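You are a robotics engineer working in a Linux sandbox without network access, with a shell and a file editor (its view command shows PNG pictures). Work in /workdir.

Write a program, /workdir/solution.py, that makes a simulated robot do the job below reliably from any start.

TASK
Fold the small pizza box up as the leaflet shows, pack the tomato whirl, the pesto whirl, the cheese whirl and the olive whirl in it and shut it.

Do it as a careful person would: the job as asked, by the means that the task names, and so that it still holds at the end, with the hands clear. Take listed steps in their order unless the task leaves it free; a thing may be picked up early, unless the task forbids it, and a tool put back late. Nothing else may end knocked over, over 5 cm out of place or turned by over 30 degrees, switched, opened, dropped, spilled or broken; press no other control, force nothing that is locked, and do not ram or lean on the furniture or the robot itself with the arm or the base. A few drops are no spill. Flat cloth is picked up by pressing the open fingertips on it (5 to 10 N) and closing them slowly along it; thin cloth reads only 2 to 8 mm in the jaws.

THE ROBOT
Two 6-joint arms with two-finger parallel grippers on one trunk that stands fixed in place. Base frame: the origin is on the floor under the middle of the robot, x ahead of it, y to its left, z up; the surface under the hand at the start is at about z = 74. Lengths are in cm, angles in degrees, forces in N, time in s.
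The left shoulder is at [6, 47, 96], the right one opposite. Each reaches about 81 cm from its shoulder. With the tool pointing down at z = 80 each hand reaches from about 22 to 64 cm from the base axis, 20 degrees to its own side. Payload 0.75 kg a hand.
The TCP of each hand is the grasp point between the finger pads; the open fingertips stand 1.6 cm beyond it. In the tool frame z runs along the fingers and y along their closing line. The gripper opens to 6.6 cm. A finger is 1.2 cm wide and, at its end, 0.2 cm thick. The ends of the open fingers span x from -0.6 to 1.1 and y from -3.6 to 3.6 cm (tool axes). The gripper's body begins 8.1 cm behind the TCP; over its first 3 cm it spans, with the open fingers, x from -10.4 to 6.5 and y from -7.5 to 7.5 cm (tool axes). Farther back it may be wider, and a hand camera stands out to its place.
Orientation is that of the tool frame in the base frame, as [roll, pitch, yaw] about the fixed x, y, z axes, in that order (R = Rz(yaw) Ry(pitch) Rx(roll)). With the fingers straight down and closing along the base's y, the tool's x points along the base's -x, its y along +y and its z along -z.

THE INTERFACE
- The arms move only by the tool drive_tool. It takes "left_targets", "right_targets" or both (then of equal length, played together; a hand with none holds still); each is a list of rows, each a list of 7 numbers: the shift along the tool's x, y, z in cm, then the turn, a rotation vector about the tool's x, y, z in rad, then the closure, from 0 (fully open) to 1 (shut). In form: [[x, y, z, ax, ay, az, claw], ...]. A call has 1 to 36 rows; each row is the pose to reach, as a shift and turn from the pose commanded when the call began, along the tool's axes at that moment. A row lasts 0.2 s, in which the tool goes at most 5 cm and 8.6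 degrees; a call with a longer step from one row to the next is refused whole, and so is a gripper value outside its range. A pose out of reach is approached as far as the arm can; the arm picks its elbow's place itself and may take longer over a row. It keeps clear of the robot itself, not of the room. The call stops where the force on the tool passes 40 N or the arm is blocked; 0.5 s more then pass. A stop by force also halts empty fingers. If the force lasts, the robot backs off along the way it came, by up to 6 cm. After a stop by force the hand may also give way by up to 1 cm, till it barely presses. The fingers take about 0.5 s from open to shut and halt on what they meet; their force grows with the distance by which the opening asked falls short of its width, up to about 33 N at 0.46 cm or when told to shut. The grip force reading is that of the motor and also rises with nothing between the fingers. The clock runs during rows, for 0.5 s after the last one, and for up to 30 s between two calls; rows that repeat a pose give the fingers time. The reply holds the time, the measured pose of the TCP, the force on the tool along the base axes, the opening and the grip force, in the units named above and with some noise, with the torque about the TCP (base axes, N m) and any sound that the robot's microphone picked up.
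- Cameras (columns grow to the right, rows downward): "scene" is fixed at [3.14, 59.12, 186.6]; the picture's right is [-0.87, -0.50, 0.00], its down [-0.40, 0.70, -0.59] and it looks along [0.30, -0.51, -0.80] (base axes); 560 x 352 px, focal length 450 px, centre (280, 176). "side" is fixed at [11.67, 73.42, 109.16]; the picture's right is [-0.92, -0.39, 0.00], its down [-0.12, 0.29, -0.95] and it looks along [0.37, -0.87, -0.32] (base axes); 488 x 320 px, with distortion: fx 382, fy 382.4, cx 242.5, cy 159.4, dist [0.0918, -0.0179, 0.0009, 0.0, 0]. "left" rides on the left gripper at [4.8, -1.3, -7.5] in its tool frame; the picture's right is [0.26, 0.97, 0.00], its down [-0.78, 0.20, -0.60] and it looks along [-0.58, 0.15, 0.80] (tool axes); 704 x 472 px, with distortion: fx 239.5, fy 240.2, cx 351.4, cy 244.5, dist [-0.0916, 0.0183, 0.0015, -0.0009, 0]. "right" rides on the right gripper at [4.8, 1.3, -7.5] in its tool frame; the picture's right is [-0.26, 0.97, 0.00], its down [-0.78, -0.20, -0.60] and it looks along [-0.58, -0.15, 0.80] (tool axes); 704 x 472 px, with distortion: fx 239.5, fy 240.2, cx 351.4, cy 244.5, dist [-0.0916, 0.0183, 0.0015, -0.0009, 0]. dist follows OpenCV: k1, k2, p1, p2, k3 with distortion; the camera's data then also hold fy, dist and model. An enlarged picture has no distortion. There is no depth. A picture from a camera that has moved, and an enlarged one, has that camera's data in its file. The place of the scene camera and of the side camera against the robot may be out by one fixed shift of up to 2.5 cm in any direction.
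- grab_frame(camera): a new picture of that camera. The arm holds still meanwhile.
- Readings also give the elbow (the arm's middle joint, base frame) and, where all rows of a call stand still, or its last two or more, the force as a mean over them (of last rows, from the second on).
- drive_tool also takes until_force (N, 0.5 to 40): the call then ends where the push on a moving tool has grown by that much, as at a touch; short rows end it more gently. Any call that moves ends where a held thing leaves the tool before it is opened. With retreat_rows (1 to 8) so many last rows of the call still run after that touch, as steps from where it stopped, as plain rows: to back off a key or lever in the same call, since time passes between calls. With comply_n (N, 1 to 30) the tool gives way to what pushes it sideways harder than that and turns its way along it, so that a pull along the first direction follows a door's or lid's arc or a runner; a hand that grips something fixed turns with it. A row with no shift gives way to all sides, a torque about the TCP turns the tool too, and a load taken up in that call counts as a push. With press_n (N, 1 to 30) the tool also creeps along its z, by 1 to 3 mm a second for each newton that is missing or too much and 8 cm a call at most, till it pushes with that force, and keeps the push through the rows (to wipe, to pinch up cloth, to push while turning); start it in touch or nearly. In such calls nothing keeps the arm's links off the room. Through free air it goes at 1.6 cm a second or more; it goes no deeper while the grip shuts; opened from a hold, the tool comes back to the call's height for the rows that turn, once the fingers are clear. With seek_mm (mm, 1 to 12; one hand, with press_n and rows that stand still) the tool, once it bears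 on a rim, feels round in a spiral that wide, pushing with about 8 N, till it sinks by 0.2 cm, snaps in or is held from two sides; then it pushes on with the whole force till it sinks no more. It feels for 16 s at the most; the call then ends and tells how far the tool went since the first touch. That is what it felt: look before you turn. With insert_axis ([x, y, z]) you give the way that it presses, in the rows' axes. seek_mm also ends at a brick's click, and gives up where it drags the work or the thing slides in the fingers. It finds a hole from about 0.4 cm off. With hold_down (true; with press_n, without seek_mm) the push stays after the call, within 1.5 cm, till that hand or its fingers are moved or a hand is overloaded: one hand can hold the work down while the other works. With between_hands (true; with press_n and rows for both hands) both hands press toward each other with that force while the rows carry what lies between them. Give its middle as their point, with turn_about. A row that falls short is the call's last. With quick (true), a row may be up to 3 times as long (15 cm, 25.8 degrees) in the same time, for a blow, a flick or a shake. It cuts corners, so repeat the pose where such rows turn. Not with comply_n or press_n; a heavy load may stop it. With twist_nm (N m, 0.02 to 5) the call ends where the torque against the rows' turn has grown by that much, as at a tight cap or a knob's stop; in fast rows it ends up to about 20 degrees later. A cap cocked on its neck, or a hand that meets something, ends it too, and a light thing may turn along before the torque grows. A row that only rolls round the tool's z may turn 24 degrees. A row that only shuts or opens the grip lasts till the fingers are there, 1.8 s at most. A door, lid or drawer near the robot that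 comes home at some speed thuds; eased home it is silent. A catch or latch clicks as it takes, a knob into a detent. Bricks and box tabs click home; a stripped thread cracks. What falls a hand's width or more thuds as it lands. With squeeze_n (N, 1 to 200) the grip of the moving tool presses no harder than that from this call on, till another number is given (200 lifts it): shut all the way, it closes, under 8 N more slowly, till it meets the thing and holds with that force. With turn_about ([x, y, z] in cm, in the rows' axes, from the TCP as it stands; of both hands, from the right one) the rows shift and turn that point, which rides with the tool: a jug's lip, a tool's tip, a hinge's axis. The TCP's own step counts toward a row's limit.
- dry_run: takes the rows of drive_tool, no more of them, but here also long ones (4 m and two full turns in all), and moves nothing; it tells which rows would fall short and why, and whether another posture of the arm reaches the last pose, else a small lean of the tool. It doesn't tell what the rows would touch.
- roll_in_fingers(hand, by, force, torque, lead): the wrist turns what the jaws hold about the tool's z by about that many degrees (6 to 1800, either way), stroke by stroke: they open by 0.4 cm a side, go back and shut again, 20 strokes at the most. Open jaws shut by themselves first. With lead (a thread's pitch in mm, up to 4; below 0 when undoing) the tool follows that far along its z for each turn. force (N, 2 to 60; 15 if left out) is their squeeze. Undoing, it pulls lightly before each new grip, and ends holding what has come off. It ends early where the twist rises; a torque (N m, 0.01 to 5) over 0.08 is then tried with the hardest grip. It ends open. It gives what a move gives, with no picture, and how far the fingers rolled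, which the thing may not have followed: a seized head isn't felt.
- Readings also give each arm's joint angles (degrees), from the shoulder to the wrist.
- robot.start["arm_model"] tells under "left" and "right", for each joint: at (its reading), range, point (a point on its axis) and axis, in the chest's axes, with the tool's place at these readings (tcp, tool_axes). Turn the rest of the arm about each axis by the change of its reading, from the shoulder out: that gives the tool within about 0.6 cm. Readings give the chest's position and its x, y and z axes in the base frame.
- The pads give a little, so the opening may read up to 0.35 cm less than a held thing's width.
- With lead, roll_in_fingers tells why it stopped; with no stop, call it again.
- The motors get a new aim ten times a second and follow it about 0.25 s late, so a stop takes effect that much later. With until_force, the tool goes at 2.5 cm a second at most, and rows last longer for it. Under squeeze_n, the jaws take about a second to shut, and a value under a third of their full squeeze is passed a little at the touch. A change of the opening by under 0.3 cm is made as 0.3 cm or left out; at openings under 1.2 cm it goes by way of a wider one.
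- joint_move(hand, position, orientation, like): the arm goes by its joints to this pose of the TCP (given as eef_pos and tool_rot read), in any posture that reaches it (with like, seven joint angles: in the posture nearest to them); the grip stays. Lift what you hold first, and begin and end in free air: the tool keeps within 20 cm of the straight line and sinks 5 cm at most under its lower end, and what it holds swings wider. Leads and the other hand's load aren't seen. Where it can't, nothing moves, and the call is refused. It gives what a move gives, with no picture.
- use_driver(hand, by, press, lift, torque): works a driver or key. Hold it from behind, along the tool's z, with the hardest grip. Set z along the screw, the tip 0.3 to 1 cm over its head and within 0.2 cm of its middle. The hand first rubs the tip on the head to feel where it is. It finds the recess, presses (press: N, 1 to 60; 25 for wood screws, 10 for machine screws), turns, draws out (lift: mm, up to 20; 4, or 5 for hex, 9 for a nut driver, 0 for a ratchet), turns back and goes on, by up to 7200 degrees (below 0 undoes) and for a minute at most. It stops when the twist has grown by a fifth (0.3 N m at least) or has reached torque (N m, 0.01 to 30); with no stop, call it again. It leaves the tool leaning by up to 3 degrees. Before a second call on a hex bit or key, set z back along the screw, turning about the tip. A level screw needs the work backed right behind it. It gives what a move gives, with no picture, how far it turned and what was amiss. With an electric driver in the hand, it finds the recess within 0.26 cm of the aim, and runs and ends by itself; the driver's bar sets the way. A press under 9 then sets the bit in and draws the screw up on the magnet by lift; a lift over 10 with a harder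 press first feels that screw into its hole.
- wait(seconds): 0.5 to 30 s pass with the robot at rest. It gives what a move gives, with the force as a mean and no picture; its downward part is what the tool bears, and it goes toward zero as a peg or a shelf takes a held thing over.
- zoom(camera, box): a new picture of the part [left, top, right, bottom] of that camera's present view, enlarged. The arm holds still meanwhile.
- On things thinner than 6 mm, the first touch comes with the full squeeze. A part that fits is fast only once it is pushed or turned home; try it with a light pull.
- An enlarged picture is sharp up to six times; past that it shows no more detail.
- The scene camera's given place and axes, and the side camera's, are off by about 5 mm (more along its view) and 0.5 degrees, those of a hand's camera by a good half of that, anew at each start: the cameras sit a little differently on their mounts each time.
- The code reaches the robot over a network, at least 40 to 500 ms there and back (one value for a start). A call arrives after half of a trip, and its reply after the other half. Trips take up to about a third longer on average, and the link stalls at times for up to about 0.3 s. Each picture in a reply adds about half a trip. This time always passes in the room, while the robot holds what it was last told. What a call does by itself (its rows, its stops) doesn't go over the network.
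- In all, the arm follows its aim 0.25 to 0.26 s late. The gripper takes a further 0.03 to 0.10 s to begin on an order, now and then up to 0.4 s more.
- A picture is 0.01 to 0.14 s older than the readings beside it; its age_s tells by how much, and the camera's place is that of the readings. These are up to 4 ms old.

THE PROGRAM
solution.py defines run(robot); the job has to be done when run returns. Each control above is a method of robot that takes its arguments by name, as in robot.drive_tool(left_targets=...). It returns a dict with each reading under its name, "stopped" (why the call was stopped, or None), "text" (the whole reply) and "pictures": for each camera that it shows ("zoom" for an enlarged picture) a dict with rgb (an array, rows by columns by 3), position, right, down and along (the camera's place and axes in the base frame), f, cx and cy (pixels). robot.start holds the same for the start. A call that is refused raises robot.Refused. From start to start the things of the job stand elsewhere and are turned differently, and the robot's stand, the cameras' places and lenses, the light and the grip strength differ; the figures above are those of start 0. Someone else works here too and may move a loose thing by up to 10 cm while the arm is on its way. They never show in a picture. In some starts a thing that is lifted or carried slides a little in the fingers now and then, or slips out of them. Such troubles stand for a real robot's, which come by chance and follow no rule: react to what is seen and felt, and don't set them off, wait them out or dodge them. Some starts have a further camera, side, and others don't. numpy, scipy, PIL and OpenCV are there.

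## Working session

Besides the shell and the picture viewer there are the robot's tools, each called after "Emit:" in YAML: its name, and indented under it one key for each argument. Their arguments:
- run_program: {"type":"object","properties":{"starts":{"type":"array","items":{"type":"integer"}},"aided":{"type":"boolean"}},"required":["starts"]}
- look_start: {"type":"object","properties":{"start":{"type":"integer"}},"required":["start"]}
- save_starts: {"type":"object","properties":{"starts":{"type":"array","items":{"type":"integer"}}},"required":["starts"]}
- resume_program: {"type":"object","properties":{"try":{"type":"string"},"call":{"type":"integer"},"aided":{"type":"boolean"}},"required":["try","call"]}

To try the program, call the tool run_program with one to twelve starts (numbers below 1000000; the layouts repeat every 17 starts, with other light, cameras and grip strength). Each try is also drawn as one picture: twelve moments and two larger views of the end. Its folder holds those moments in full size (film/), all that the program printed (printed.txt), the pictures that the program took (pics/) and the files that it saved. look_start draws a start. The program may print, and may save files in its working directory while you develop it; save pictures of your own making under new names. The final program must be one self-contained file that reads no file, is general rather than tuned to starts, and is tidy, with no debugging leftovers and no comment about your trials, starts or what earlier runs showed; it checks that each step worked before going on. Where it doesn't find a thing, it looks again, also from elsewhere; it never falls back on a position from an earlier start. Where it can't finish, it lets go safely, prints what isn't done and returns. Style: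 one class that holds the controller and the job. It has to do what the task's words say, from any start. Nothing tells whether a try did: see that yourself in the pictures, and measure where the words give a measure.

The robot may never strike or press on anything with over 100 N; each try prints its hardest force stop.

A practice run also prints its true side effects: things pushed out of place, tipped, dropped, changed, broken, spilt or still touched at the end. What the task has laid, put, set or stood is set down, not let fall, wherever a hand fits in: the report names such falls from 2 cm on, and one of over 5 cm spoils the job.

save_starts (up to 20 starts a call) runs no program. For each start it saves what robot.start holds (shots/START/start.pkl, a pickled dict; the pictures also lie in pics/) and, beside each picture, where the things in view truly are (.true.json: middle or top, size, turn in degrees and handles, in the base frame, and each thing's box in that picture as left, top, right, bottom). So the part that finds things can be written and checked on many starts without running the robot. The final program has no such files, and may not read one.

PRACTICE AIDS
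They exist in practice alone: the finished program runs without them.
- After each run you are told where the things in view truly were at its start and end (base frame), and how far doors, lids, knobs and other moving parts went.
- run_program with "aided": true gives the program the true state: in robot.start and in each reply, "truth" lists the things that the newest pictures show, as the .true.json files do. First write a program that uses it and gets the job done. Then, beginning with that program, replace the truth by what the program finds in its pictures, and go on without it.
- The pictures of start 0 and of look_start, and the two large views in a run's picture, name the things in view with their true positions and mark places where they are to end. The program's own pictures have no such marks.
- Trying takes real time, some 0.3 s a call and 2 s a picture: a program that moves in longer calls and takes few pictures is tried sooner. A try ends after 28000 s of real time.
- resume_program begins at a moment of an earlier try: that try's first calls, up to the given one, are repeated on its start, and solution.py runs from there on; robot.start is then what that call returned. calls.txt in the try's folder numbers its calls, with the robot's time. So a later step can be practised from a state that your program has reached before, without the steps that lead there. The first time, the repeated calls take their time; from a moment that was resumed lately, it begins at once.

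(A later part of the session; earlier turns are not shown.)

```bash
cd /workdir && ls && cmp solution.py old/sol_101.py; wc -l p*.py job.py
```

```text
__pycache__
an.py
an2.py
an3.py
build.sh
dev.py
e1.py
e2.py
e3.py
e4.py
e5.py
ed.py
ends.py
ev.py
faulty.py
fl
go
gx
job.py
jumps.py
lg
lg2
mis.py
mont.py
old
outl.npy
p0_head.py
p1_arm.py
p2_box.py
p3_see.py
p4_job.py
p5_pack.py
p9_tail.py
pics
ps.py
rl
runs
shots
sm
solution.py
st
start0
t1.py
t10.py
t2.py
t3.py
t4.py
t5.py
t6.py
t7.py
t8.py
t9.py
wv.py
   118 p0_head.py
   223 p1_arm.py
   104 p2_box.py
   372 p3_see.py
   722 p4_job.py
   241 p5_pack.py
     3 p9_tail.py
    21 ps.py
  1783 job.py
  3587 total
```

```bash
cd /workdir && cat p5_pack.py; cat p9_tail.py; cat faulty.py
```

```text
    # ------------------------------------------------------------------ packing

    def bearing(self, point):
        """The azimuth of a point from the right shoulder."""
        return np.degrees(np.arctan2(*(point - self.arms["right"].points[0])[1::-1]))

    def leaning(self, tip, toward, lean, gap=None):
        """The hand leant toward an azimuth, with level jaws and its camera underneath."""
        return self.goal(tip, self.pointing(toward, lean, toward), gap)

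    def lean_for(self, tip, toward):
        """The smallest lean at which the right hand reaches a point with room to spare."""
        for lean in range(0, 55, 5):
            wrist = tip - HAND * self.pointing(toward, lean, toward)[:, 2]
            if np.linalg.norm(wrist - self.arms["right"].points[1]) < REACH - 1:
                break
        return lean

    def clearance(self, goal):
        """How far the gripper's body stays from the box in a pose; below zero where they might meet."""
        card = (self.outline() - goal.tip) @ goal.frame + TIP
        return np.maximum(BODY.min(0) - 20 * UP - card, card - BODY.max(0)).max(1).min()

    def finger_room(self, goal, others):
        """How far the open fingers stay from the walls and from other whirls when they come down to a pose."""
        card = self.outline()
        card, room = card[card[:, 2] > self.state[PLACE][2] + 1.5], []
        for side in (1, -1):
            for back in (0, 2, 4, 6):
                finger = goal.tip + goal.frame @ [0, side * (3.45 + 0.2 * back), -back]
                apart = np.maximum(finger - card, [-99, -99, 0])
                room.append(np.linalg.norm(apart, axis=1).min() - 0.5 - 0.3 * back)
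                room += [np.linalg.norm((finger - whirl.top)[:2]) - WHIRL_RADIUS - 0.5 for whirl in others if not back]
        return min(room)

    def is_packed(self, whirl):
        return np.abs(self.in_box(whirl.top)[:2]).max() < 7

    def off_places(self, whirls):
        """The distance of each whirl from each place in the box."""
        return np.linalg.norm(np.reshape([self.in_box(whirl.top)[:2] for whirl in whirls], (-1, 1, 2)) - PLACES, axis=2)

    def loose_whirls(self, count):
        """Look from one place after another till this many whirls are seen outside the box."""
        found, last_seen = [], [] if self.loose is None else [self.loose.mean(0)[:2] - [3, 0]]
        for x, y in (*last_seen, *LOOKOUTS["right"]):
            seen = self.whirls(self.overlook("right", x, y), (x + 4, y), 26)
            found += [whirl for whirl in seen if not self.is_packed(whirl)
                      and all(np.linalg.norm(whirl.top - other.top) > 4.5 for other in found)]
            if len(found) >= count:
                break
        if not found:
            raise RuntimeError("no whirl is to be seen")
        return sorted(found, key=lambda whirl: -whirl.score)[:count]

    def find_whirls(self):
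        self.loose = np.array([whirl.top for whirl in self.loose_whirls(len(PLACES))])

    def packed_whirls(self):
        """Look into the box from above."""
        self.travel("right", self.leaning(self.spot(2, 2, 15), self.yaw + ENTRY, 15, OPEN), 2)
        view = self.take("right")
        if not self.locate(view):
            raise RuntimeError("the box isn't where it was expected")
        packed = [whirl for whirl in self.whirls(view, self.spot(0, 0), 10) if self.is_packed(whirl)]
        if self.dropped and packed:
            self.find_raised(packed, view, self.way(4, -7))
        return packed

    def carry(self, *goals, **options):
        held = self.move("right", *goals, carrying=True, **options) and self.opening("right") > 4.2
        self.dropped |= not held
        return held

    def pick(self, top, toward, lean, depth):
        """Take up the whirl that was seen here. False if it isn't in the jaws afterwards."""
        near = False
        for _ in range(6):
            self.travel("right", self.leaning(top + (1.3 if near else 6) * UP, toward, lean, OPEN), 0.4)
            view = self.take("right")
            seen = self.whirls(view, top, 12, top[2] if near else None)
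            whirl = min(seen, key=lambda other: np.linalg.norm(other.top - top), default=None)
            if whirl is None or np.linalg.norm((whirl.top - top)[:2]) > 4:
                return False
            if self.dropped and not near:
                jaws = self.pose("right")[1][:, 1]
                self.find_raised([whirl], view, 6 * jaws * np.sign(jaws @ self.way(0, self.in_box(top)[1] - 18)))
            off, top = np.linalg.norm(whirl.top - top), whirl.top
            if near and off < 1:
                break
            near = off < 1.5
        else:
            return False
        grip = self.leaning(top - depth * UP, toward, lean)
        self.missed.append(toward)
        self.settle("right", self.leaning(top + 1.2 * UP, toward, lean))
        self.go("right", grip, step=0.8)
        self.go("right", self.goal(gap=0), hold=7, squeeze_n=4)
        ring = np.array([self.rot(UP, angle) @ [WHIRL_RADIUS + 0.4, 0, 0] for angle in range(0, 360, 30)])
        self.arms["right"].held = np.vstack([ring + (depth + 0.3) * UP, ring + (depth - 2.5) * UP]) @ grip.frame + TIP
        return 4.4 < self.opening("right") < 5.7 and self.carry(self.goal(grip.tip + 4.2 * UP))

    def set_down(self, goal):
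        """Lower the whirl in the jaws to this pose, let go and rise."""
        self.carry(self.goal(goal.tip + 1.6 * UP, goal.frame), goal, step=0.8, hold=1)
        self.arms["right"].gap = self.opening("right")
        self.go("right", self.goal(gap=6.1, rest=3), self.goal(goal.tip + 2.6 * UP),
                self.goal(goal.tip + 11 * UP, gap=OPEN), step=1.5)

    def lower_in(self, over_place):
        """Look at the box from above the whirl's place, follow it if it has moved, and set the whirl down."""
        self.disturb(0.5, 1.5)
        for _ in range(3):
            above = over_place(7.5)
            if not self.carry(above):
                return
            self.look("right")
            if np.linalg.norm(over_place(7.5).tip - above.tip) < 1.5:
                break
        self.settle("right", over_place(6.5))
        self.set_down(over_place(0.9))
        self.disturb(0.3, 1)

    def put(self, place, lean, depth):
        """Carry the whirl in the jaws low round the lid to a place in the box; after trouble, take it back."""
        def at(x, y, height):
            return self.leaning(self.spot(x, y, height + GRIP - depth), self.yaw + ENTRY, lean)

        tip, frame = self.pose("right")
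        (x, y, z), wide = self.in_box(tip), -16 - 7 * np.sin(np.radians(lean))
        corners = [(x, 39), (wide, 39)] if y > 8 and x > -9 else [(wide, y)] if y > 8 else []
        path = [self.goal(tip, frame), *[self.goal(self.spot(*corner, z), frame) for corner in corners[:1]],
                *[at(*corner, z) for corner in corners]]
        path += [at(wide, 4, z), at(wide, 4, 7.5), at(-4, place[1], 7.5)] if corners else [at(x, y, 7.5)]
        try:
            if self.carry(*path):
                self.lower_in(partial(at, *place))
        finally:
            if self.arms["right"].gap == 0 and self.opening("right") > 4.2:
                reached = np.argmin([np.linalg.norm(goal.tip - self.pose("right")[0]) for goal in path])
                if self.carry(*path[reached::-1]):
                    self.set_down(self.goal(tip - 4.2 * UP, frame))

    def fetch(self, top, others, place):
        """Move a whirl to a place in the box, with the hand at the same lean at both ends."""
        def merit(turn, lean):
            grip = self.leaning(top - depth * UP, turn, lean)
            room = min(self.clearance(grip), 2.5) + 3 * min(self.finger_room(grip, others), 0.8)
            tried = sum(abs(self.wrap(2 * (turn - missed))) < 50 for missed in self.missed)
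            return room - abs(self.wrap(turn - entry)) / 90 - lean / 20 - 0.7 * tried

        entry, radial = self.yaw + ENTRY, self.bearing(top)
        depth = SHALLOW_GRIP if len(self.missed) % 3 else GRIP
        least = max(self.lean_for(self.spot(*place, 6.5), entry), self.lean_for(top + 3 * UP, radial))
        ways = [(turn, lean) for turn in radial + np.arange(-90, 91, 15) for lean in range(least, max(least, 25) + 6, 5)
                if self.lean_for(top + 3 * UP, turn) <= lean]
        turn, lean = max(ways, key=lambda way: merit(*way))
        try:
            if self.pick(top, turn, lean, depth):
                self.missed.clear()
                self.put(place, lean, depth)
        finally:
            self.arms["right"].held = None

    def astray(self, packed):
        """A whirl in the box that lies on another one or takes up two places, if there is any."""
        off, raised = self.off_places(packed), [whirl for whirl in packed if whirl.raised]
        if not raised and len(packed) < (off < 5).any(0).sum():
            return packed[off.min(1).argmax()]
        return max(raised, key=lambda whirl: whirl.top[2], default=None)

    def pack(self):
        """Pack the tomato, the pesto, the cheese and the olive whirl, told apart by their colours."""
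        order = [lambda whirl: -whirl.red, lambda whirl: whirl.red + 0.4 * whirl.light, lambda whirl: -whirl.light,
                 lambda whirl: whirl.light]
        for _ in range(14):
            self.arrange((35, 6), right=[self.leaning(self.spot(*place, 6.5), self.yaw + ENTRY, lean)
                                         for place, lean in zip(PLACES, (25, 25, 25, 35))])
            packed = self.packed_whirls()
            whirl, loose = self.astray(packed), []
            if whirl is None:
                if len(packed) >= len(PLACES):
                    return
                loose = self.loose_whirls(len(PLACES) - len(packed))
                whirl = min(loose, key=order[len(packed)])
            room = self.off_places([other for other in packed if other is not whirl or other.raised]).min(0, initial=5)
            self.fetch(whirl.top, [other for other in packed + loose if other is not whirl], PLACES[room.argmax()])
        raise RuntimeError("the whirls aren't all in the box")

    # ------------------------------------------------------------------ the job

    def steps_of_job(self):
        """Each step: what it does, how, and the creases and shapes that are in doubt if it goes wrong."""
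        def both(part):
            return [f"{side} {part}" for side in SIDES]

        return [("find the blank and the whirls", self.find_things, [], ()),
                ("fold up the sides", self.fold_sides, both("side"), ()),
                ("fold in the front ears", lambda: self.fold_ears("front"), both("front ear"), ()),
                ("raise the front wall", self.stand_front, [], SHAPES[:5]),
                ("fold in the back ears", lambda: self.fold_ears("back"), both("back ear"), ()),
                ("roll the front wall in", self.roll_front, both("side") + both("back ear"), SHAPES[2:]),
                ("square the back ears", self.square_ears, both("back ear"), ()),
                ("fold the wings", self.fold_wings, both("wing"), ()),
                ("fold the flap", self.fold_flap, ["flap"], ()),
                ("raise the back wall", self.stand_back, ["back"] + both("wing"), ()),
                ("pack the whirls", self.pack, [], ()),
                ("shut the lid", self.shut, [], LIDS)]

    def withdraw(self):
        """Let go with both hands and take them away from the box."""
        for hand in HANDS:
            with suppress(RuntimeError, self.robot.Refused):
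                self.back_off(hand)
        for hand in HANDS:
            with suppress(RuntimeError, self.robot.Refused):
                self.park(hand)

    def attempt(self, name, step, creases, shapes):
        """Do a step; after trouble let go, find the box again and go on from what is seen."""
        for retry in range(6):
            try:
                if retry:
                    for crease in creases:
                        self.expect(crease, self.angle(crease), 20)
                    self.disturb(2, 6, 2)
                    self.find_box(48, shapes)
                step()
                return True
            except (RuntimeError, self.robot.Refused) as trouble:
                print(f"Trying to {name}: {trouble}.")
                self.withdraw()
        return False

    def run(self):
        steps = self.steps_of_job()
        while steps and self.attempt(*steps[0]):
            steps.pop(0)
        self.withdraw()
        print("Not done: " + "; ".join(step[0] for step in steps) + "." if steps else "The box is packed and shut.")


def run(robot):
    PizzaBoxJob(robot).run()
import sys
sys.path.insert(0,'/workdir')
from dev import *
class Faulty(Dev):
    """Each fault is thrown once, to try the way back."""
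    def once(s,k):
        if k in s.faults: s.faults.remove(k); print('FAULT',k,s.robot.n); return True
    def push_front(s):
        if not s.once('low'): return super().push_front()
        s.settle("left", s.outer_tip(-3, 9, -25)); s.expect('front',45,2); s.fake=True
    def roll_front(s):
        if s.once('again'): s.expect('front',30,5)
        super().roll_front()
    def lower_in(s,over):
        s.n_in=getattr(s,'n_in',0)+1
        if s.n_in==s.which and s.once('carry'):
            s.carry(over(7.5)); raise RuntimeError('injected')
        super().lower_in(over)
    def tuck_flap(s):
        if s.once('lowered'): raise RuntimeError('injected')
        super().tuck_flap()
    def on_flap(s,lid,slant,*a):
        if slant==183 and lid>73 and s.once('tuck'): raise RuntimeError('injected')
        return super().on_flap(lid,slant,*a)
    def lower_lid(s):
        if s.once('early'):
            s.hover("left", lambda: s.before(-13, 12, lean=60)); s.settle("left", s.before(-10.5, 4.3)); s.go("left", s.before(-8.8, 4.3), step=0.7)
            s.push_lid()
            for reach, lid in ((11, 14), (9, 20), (7.5, 28), (6.3, 35), (5.5, 42)):
                s.go("right", s.behind(*s.on_lid(reach, 90, lid), min(52, 82 - lid), OPEN), step=1)
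            raise RuntimeError('injected')
        super().lower_lid()
@guard
def run(robot):
    h=int(abs(robot.start['left_eef_pos'][0]*100)+abs(robot.start['right_eef_pos'][1]*100))
    d=Faulty(robot); d.which=1+h%4
    d.faults={['lowered','tuck','early'][h%3],'carry'}|({'again'} if h%2 else set()); print('FAULTS',sorted(d.faults),d.which)
    d.do(0,99)
```

```bash
cd /workdir && cp old/sol_101.py solution.py; grep -n "def " p4_job.py | head -80; sed -n '/def behind/,$p' p4_job.py
```

```text
3:    def facing(self, hand):
7:    def hover(self, hand, place, shapes=()):
15:    def carried_to(self, places, points):
21:    def off_whirls(self, points):
25:    def slack(self, places, work):
40:    def walls(self):
44:    def arrange(self, home, **work):
59:    def is_at(self, place):
65:    def handle(self, place):
67:        def merit(wall):
74:    def bring(self, place):
76:        def above():
92:    def on_base(self, height, press=0.0):
95:    def drag(self, shift):
105:    def on_wall(self, wall, gap, height=2.5):
112:    def pull(self, wall, shift, turn):
126:    def pinning(self, hand, y, height=CARD, press=0.0, rest=0):
130:    def pin(self, hand, y):
139:    def job(hand, panel, at, outer, width=0.0):
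144:    def jaws(self, job, inside, roll, width, height=CARD, press=0.0, gap=None, rest=0):
154:    def feel_table(self, job, inside):
165:    def span(self, job, inside, angle, roll):
173:    def prise(self, job, most):
213:    def bend(self, job, target, most):
228:    def let_go(self, job, inside, roll):
239:    def fold_poses(self, *jobs):
243:    def fold(self, job, home, rest, target, most):
273:    def fold_sides(self):
280:    def fold_wings(self):
284:    def fold_flap(self):
289:    def fork(self, side, end, flip, angle, gap, lift=0.0, wall=86):
296:    def fold_ear(self, side, end, target):
317:    def fold_ears(self, end):
325:    def round_corner(self, side, angle, flip, height=3.2):
335:    def square_ear(self, side):
355:    def square_ears(self):
361:    def at_front(self, *pose, **options):
365:    def outer_tip(self, inside, height, roll, width=OPEN, push=(0, 0), rest=0):
372:    def astride(self, inner, outer, press=0.0, rest=0):
379:    def on_strip(self, reach, *angles):
384:    def look_at_strip(self, shapes):
387:    def curl_strip(self, press):
402:    def raise_strip(self):
412:    def push_front(self):
414:        def behind_wall(angle, clear=0.0):
424:    def stand_front(self):
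447:    def on_back_ears(self, height, gap, press=0.0):
453:    def hold_sides(self):
470:    def rolling(self, reach, front, top, inner, clear=0.0, press=0.0):
477:    def roll_strip(self):
493:    def pinch_wall(self):
500:    def stroke_wall(self):
512:    def on_top(self, height, press=0.0):
516:    def seat_tabs(self):
532:    def roll_front(self):
557:    def by_wing(self, back, gap, above=0.0):
562:    def raise_lid(self):
573:    def on_lid(self, reach, back, lid, clear=0.0):
578:    def behind(self, y, z, lean, width=None):
583:    def under(self, back, lid, clear=0.0):
588:    def push_lid(self):
596:    def stand_back(self):
624:    def over_hinge(self, lid, back_off=0.0):
630:    def lid_felt(self):
636:    def before(self, y, z, push=(0, 0), lean=48):
641:    def on_flap(self, lid, slant, clear=0.0, push=0.0):
647:    def look_at_lid(self, shapes=()):
652:    def push_back(self):
654:        def on_wall(back, clear=0.0):
661:    def lower_lid(self):
680:    def tuck_flap(self):
709:    def is_shut(self):
712:    def shut(self):
        def behind_wall(angle, clear=0.0):
            sine, cosine = np.sin(np.radians(angle)), np.cos(np.radians(angle))
            return self.outer_tip(-4 * cosine - CARD / 2 * sine - clear, 4 * sine, -25)

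        first = self.angle("front")
        self.settle("left", self.outer_tip(*(self.on_strip(5) + [-2, 1]), -25))
        self.go("left", behind_wall(first, 2.5), step=1.5)
        self.move("left", *[behind_wall(angle) for angle in np.linspace(first, 92, 5)], step=0.6, hold=2)
        self.go("left", behind_wall(60), behind_wall(45, 1), self.outer_tip(-7, 12, -25), step=1.5)

    def stand_front(self):
        """Work the strip up off the table in stages while the right hand holds the base down."""
        poses = [self.outer_tip(-11.7, 0, -6), self.outer_tip(0.5, 8.9, -10), self.outer_tip(0, 4, -25)]
        self.arrange((38, 16), left=poses, right=[self.pinning("right", 4.5)])
        self.look_at_strip(SHAPES)
        self.pin("right", 4.5)
        curled, press, enough = False, 4, 44
        for _ in range(14):
            if self.angle("front") > enough:
                return self.lift("right")
            if self.angle("front") > 17:
                self.push_front()
                enough -= 6
            elif curled or self.on_strip(5)[1] > 1:
                self.raise_strip()
                curled = False
            else:
                curled = self.curl_strip(press)
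                press += 1 if curled else -3
            self.disturb(0.3, 1, 2)
            self.look_at_strip(SHAPES[:5])
        raise RuntimeError("the front wall doesn't come up")

    def on_back_ears(self, height, gap, press=0.0):
        """The right hand leant far over, with the flanks of its fingers across both back ears."""
        frame = self.pointing(self.yaw - 90, 60, self.yaw - 90)
        along = 8.33 + 4.3 * np.cos(np.radians(np.clip(self.angle("left back ear", "right back ear") / 2, 70, 92)))
        return self.goal(self.spot(0, along, height) - frame @ [1.7, 0, -5.3], frame, gap, -press * UP)

    def hold_sides(self):
        """Keep both side walls upright, and the box in its place, by pressing the back ears down."""
        self.hover("right", lambda: self.on_back_ears(13, OPEN))
        self.settle("right", self.on_back_ears(7.2, OPEN))
        for height, gap, press in ((5.8, OPEN, 2), (5.7, OPEN, 10), (5.4, 5.6, 13), (5.1, 4.7, 15), (4.9, 4.0, 15)):
            if not self.move("right", self.on_back_ears(height, gap, press), step=0.4, hold=2):
                self.go("right", self.goal(push=-11 * UP), hold=2)
                break
        for side in SIDES:
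            self.expect(f"{side} side", 90, 3)
            self.expect(f"{side} front ear", self.angle(f"{side} front ear") + 5, 5)
        self.expect("front", self.angle("front") - 3, 10)
        self.disturb(0.3, 1)
        self.look("left")
        if self.angle("front") < 20:
            raise RuntimeError("the ears press the front wall down")

    def rolling(self, reach, front, top, inner, clear=0.0, press=0.0):
        """One fingertip on the outside of the inner wall and the other behind the front wall, at these angles."""
        upper = self.on_strip(reach, front, top, inner) - [clear, 0]
        height = min(3.6 * np.sin(np.radians(front)), upper[1])
        inside = min(-height / np.tan(np.radians(front)) - 0.2, upper[0] - 0.47 * (upper[1] - height))
        return self.astride(upper, (inside, height), press)

    def roll_strip(self):
        """Push the strip over the ears with one finger while the other props the front wall."""
        now = [self.angle(name) for name in STRIP]
        start = self.rolling(1.6, *now, 2)
        before = start.tip - 2.5 * start.frame[:, 2]
        self.settle("left", self.goal(before + 5 * UP, start.frame, start.gap), 1)
        self.settle("left", self.goal(before, start.frame, start.gap))
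        stages = ((1.6, (0, 0, 0), 0), (1.6, (55, 25, 25), 0), (1.5, (75, 35, 30), 0), (1.4, (88, 45, 30), 1),
                  (1.3, (90, 62, 35), 3), (1.3, (90, 80, 40), 5), (1.3, (90, 97, 45), 7), (2.4, (90, 94, 50), 4),
                  (3.4, (90, 92, 54), 3))
        path = [self.rolling(reach, *np.maximum(angles, now), 0, press) for reach, angles, press in stages]
        self.go("left", start, *path[:5], step=0.6, turn=3)
        self.go("right", self.on_back_ears(5.6, 4.6), self.on_back_ears(7.5, 6), self.on_back_ears(13, OPEN), step=0.8)
        for goal in (*path[5:], self.astride((2.9, 1), (-0.9, 1.7), 3)):
            self.go("left", goal, step=0.6, turn=3)

    def pinch_wall(self):
        """Close the jaws on the inner wall, little by little, while they turn upright."""
        for inside, roll in zip(np.linspace(2.6, 0.8, 7), np.linspace(11, 0, 7)):
            height = 1 + 0.1 * (2.6 - inside)
            width = (inside + 0.15) * np.cos(np.radians(roll)) + (5.25 - height) * np.sin(np.radians(roll))
            self.go("left", self.at_front(inside, roll, width, height, 3, width - 0.3), hold=2, squeeze_n=20)

    def stroke_wall(self):
        """Squeeze the inner wall till its tabs are over their slots, stroke it down and let go."""
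        self.go("left", self.goal(gap=0), hold=4, squeeze_n=30)
        self.go("left", self.goal(gap=0), hold=2, squeeze_n=8)
        if self.opening("left") < 1.3:
            self.move("left", self.at_front(0.8, 0, 0.9, 0.8, 13, 0), hold=3)
        self.arms["left"].gap = self.opening("left")
        self.go("left", self.astride((1.8, 1.2), (-1, 1.2)), self.astride((2.3, 1.5), (-4.3, 1.5), rest=2),
                self.astride((2.3, 10), (-4.3, 10)), step=1.5, squeeze_n=200)
        self.disturb(1, 3, 2)
        self.hover("left", lambda: self.on_top(12), SHAPES[4:])

    def on_top(self, height, press=0.0):
        """The left hand's open fingertips on the top of the front wall."""
        return self.goal(self.spot(0, -8.1, height), self.pointing(self.facing("left")), OPEN, -press * UP)

    def seat_tabs(self):
        """Press on the rolled wall till both tabs have clicked into their slots."""
        for most in (20, 24, 26):
            if self.angle("front") < 75:
                break
            self.travel("left", self.on_top(6.5), 0.2)
            self.move("left", self.on_top(5.6), self.on_top(5.4, most / 2), self.on_top(5.4, most), step=0.4, hold=4)
            self.lift("left", 7)
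            self.look("left", SHAPES[4:])
            if self.clicks >= 2 or self.angle("front") < 75:
                return self.angle("front") > 75
            self.settle("left", self.astride((2.3, 6.5), (-1.5, 6.5)))
            self.go("left", self.astride((2.3, 1.1), (-1.5, 1.1)), step=1)
            self.stroke_wall()
        return False

    def roll_front(self):
        """Roll the strip over the front ears and press its tabs home."""
        if self.angle("front") < 33:
            self.stand_front()
            for side in SIDES:
                self.expect(f"{side} back ear", 65, 15)
        if min(self.angle(f"{side} back ear") for side in SIDES) < 72:
            self.fold_ears("back")
        poses = [self.rolling(2.5, 42, 30, 13), self.astride((2.9, 1), (-0.9, 1.7)), self.on_top(5)]
        self.arrange((38, 17), left=poses, right=[self.on_back_ears(5, OPEN)])
        self.look_at_strip(SHAPES[2:])
        if self.angle("front") < 75:
            self.hold_sides()
            self.clicks = 0
            self.roll_strip()
            self.pinch_wall()
            self.stroke_wall()
        if not self.seat_tabs():
            raise RuntimeError("the tabs aren't in their slots")
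        for name in (*STRIP, "left side", "right side", "left front ear", "right front ear"):
            self.expect(name, 90, 1)
        self.disturb(0.3, 1)

    # ------------------------------------------------------------------ the back wall and the lid

    def by_wing(self, back, gap, above=0.0):
        """The right hand's jaws on the outer corner of the right wing, with the back wall this far up."""
        point = self.placed("right wing", (10.6, 26.3), {"back": back, "lid": 0, "right wing": 90})[0]
        return self.goal(point + above * UP, self.pointing(self.facing("right")), gap)

    def raise_lid(self):
        """Lift the lid by a wing, far enough to get behind it afterwards."""
        first = self.angle("back")
        self.settle("right", self.by_wing(first, 3.5, 3))
        self.go("right", self.by_wing(first, 3.5), step=1)
        self.go("right", self.goal(gap=0), hold=4, squeeze_n=10)
        self.move("right", *[self.by_wing(back, 0) for back in np.linspace(first, 65, 13)], step=1.5, hold=1)
        self.go("right", *[self.by_wing(back, 0) for back in np.linspace(65, 25, 6)], self.by_wing(25, 3),
                self.goal(rest=2), self.by_wing(25, 3, 7), squeeze_n=200)
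        self.expect("back", 19, 10)

    def on_lid(self, reach, back, lid, clear=0.0):
        """A place on the outside of the lid, as y and z in the box frame, at these angles."""
        point, turn = self.placed("lid", (0, 13.75 + reach), {"back": back, "lid": lid})
        return self.in_box(point - (CARD / 2 + clear) * turn[:, 2])[1:]

    def behind(self, y, z, lean, width=None):
        """The right hand's open jaws behind the lid, one above the other, placed by the upper fingertip."""
        width = np.clip(z - 4, 1.5, OPEN) if width is None else width
        return self.jaws(self.job("right", "back", (0, 8.65), -1), 8.65 - y, -lean, width, z)

    def under(self, back, lid, clear=0.0):
        """The right hand's upper finger under the lid's far edge, at these angles."""
        slant = np.radians(max(60, back + lid))
        return self.behind(*(self.on_lid(16.3, back, lid, clear) - 2.5 * np.array([np.cos(slant), np.sin(slant)])), 55)

    def push_lid(self):
        """Push the sloping lid up by its far edge till the back wall is upright."""
        first, lid = self.angle("back"), self.angle("lid")
        y, z = self.on_lid(16.3, first, lid)
        self.travel("right", self.behind(y + 3, z + 4, 55), 0.2)
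        self.go("right", self.behind(y + 2, z - 2, 55), self.under(first, lid, 1))
        self.go("right", *[self.under(back, lid) for back in np.linspace(first, 98, 11)], step=1.5, hold=1)

    def stand_back(self):
        """Crease the back wall, so that it stays half raised, while the left hand holds the base down."""
        if min(self.angle(f"{side} wing") for side in SIDES) < 70:
            self.fold_wings()
        self.find_whirls()
        poses = [self.by_wing(0, 0), self.by_wing(65, 0), self.behind(31.5, 3.5, 55), self.under(15, 0, 1),
                 self.under(98, 0)]
        self.arrange((37, 9), left=[self.pinning("left", 2)], right=poses)
        self.pin("left", 2)
        for _ in range(3):
            self.hover("right", lambda: self.by_wing(self.angle("back"), OPEN, 8))
            if self.angle("back") > 12:
                break
            self.raise_lid()
            self.disturb(0.3, 1)
        else:
            raise RuntimeError("the lid doesn't come off the table")
        lid = self.angle("lid")
        self.push_lid()
        self.go("right", *[self.under(back, lid) for back in (85, 70, 55, 45, 30)], step=1.5)
        tip = self.pose("right")[0]
        self.go("right", self.goal(tip + self.way(0, 5)), self.goal(tip + self.way(0, 6, 8)))
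        self.lift("left")
        self.expect("back", 33, 8)
        self.expect("lid", lid, 4)
        self.disturb(0.3, 1)
        self.look("left")

    def over_hinge(self, lid, back_off=0.0):
        """The right hand with one fingertip on the lid and the other against the back wall."""
        y, z = self.on_lid(5.5, 90, lid)
        run, drop = 8.8 + back_off - y, z - 4.0
        return self.behind(y, z, np.degrees(np.arctan2(drop, run)), min(np.hypot(run, drop), OPEN))

    def lid_felt(self):
        """The lid's angle, were it against the right hand's fingertips with the back wall upright."""
        tip, frame = self.pose("right")
        tips = [self.in_box(tip + sign * self.opening("right") / 2 * frame[:, 1]) for sign in (1, -1)]
        return max([np.degrees(np.arctan2(8.65 - y, z - 5.25)) for _, y, z in tips if y < 7.5], default=0)

    def before(self, y, z, push=(0, 0), lean=48):
        """The left hand's open fingertips side by side, placed by their upper corners, pushing inward and down."""
        frame = self.pointing(self.yaw - 90, lean, self.yaw + 90)
        return self.goal(self.spot(0, y, z) - 0.55 * frame[:, 0], frame, OPEN, self.way(0, push[0], -push[1]))

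    def on_flap(self, lid, slant, clear=0.0, push=0.0):
        """The left hand on the flap, above the front wall, with the flap at this angle from straight up."""
        reach = min(self.on_lid(16.3, 90, lid)[1] - 6.9, 2.9)
        point, turn = self.placed("flap", (0, 30.05 + reach), {"back": 90, "lid": lid, "flap": slant - lid})
        return self.before(*self.in_box(point - (CARD / 2 + clear) * turn[:, 2])[1:], (push, 0))

    def look_at_lid(self, shapes=()):
        self.disturb(0.5, 2)
        self.travel("left", self.before(-12, 18, lean=60), 2)
        self.look("left", shapes)

    def push_back(self):
        """Push the back wall upright under a lid that is already creased."""
        def on_wall(back, clear=0.0):
            return self.behind(*(self.on_lid(-1.9, back, 0, clear) + [-0.4, 0.6]), 55, 0.7)

        first = self.angle("back")
        self.travel("right", on_wall(90, 8), 0.2)
        self.go("right", on_wall(first, 1.5), *[on_wall(back) for back in np.linspace(first, 90, 5)], step=0.7)

    def lower_lid(self):
        """Tip the lid over till its wings are in the box, while the left hand keeps the box from sliding."""
        self.hover("left", lambda: self.before(-13, 12, lean=60))
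        self.settle("left", self.before(-10.5, 4.3))
        self.go("left", self.before(-8.8, 4.3), step=0.7)
        if self.angle("back", "lid") < 75:
            self.push_lid()
            first = min(self.lid_felt(), 60)
            for reach, lid in ((11, 14), (9, 20), (7.5, 28), (6.3, 35), (5.5, 42)):
                lid = max(lid, first)
                self.go("right", self.behind(*self.on_lid(reach, 90, lid), min(52, 82 - lid), OPEN), step=1)
        else:
            self.push_back()
            first = np.clip(self.angle("lid"), 46, 64)
        for lid, back_off in ((46, 1.0), (52, 0.5), (58, 0.3), (64, 0.2), (70, 0.1)):
            if lid >= first - 3:
                self.go("right", self.over_hinge(lid, back_off), step=0.7, turn=3)
        self.go("left", self.before(-13, 4.3), self.before(-14, 12))

    def tuck_flap(self):
        """Push the flap behind the front wall with the left hand while the right one takes the lid down."""
        aim = 70
        for _ in range(5):
            self.expect("back", 89, 2.3)
            self.expect("lid", self.lid_felt(), 7)
            self.look_at_lid()
            first = self.angle("lid")
            if abs(first - 67) < 3.5:
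                break
            aim += np.clip(67 - first, -8, 8)
            self.go("right", self.over_hinge(aim), step=0.5)
        else:
            raise RuntimeError("the wings don't go into the box")
        slant = first + min(self.angle("flap") - 5, 50)
        self.settle("left", self.on_flap(first, slant, 2))
        slants = np.linspace(slant + 5, 184, 7)
        self.go("left", *[self.on_flap(first, slant, 0, 4 * (slant > 160)) for slant in slants], step=0.7)
        for lid in np.linspace(first, 80, 6)[1:]:
            self.go("left", self.on_flap(lid, 183, 0, 4), step=0.5)
            self.go("right", self.over_hinge(aim + 1.25 * (lid - first)), step=0.5)
        self.go("left", self.before(-10, 7.5), self.before(-10, 11), step=1.5)
        self.move("right", self.over_hinge(aim + 88 - first), step=0.5)
        self.go("left", self.before(-5, 11), self.before(-5, 6.5), step=1)
        self.move("left", self.before(-5, 6.2, (0, 10)), hold=3)
        self.lift("left")
        self.go("right", self.over_hinge(65, 2))
        self.lift("right")

    def is_shut(self):
        return self.angle("back", "lid") > 174

    def shut(self):
        if not self.is_shut():
            self.arrange((36, 7), left=[self.before(-8.8, 4.3), self.before(-5, 11)],
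                         right=[self.under(33, 0), self.over_hinge(46), self.over_hinge(90)])
            self.lower_lid()
            self.tuck_flap()
            self.park("right")
            self.look_at_lid(LIDS)
        if not self.is_shut():
            raise RuntimeError("the lid has sprung open")
```

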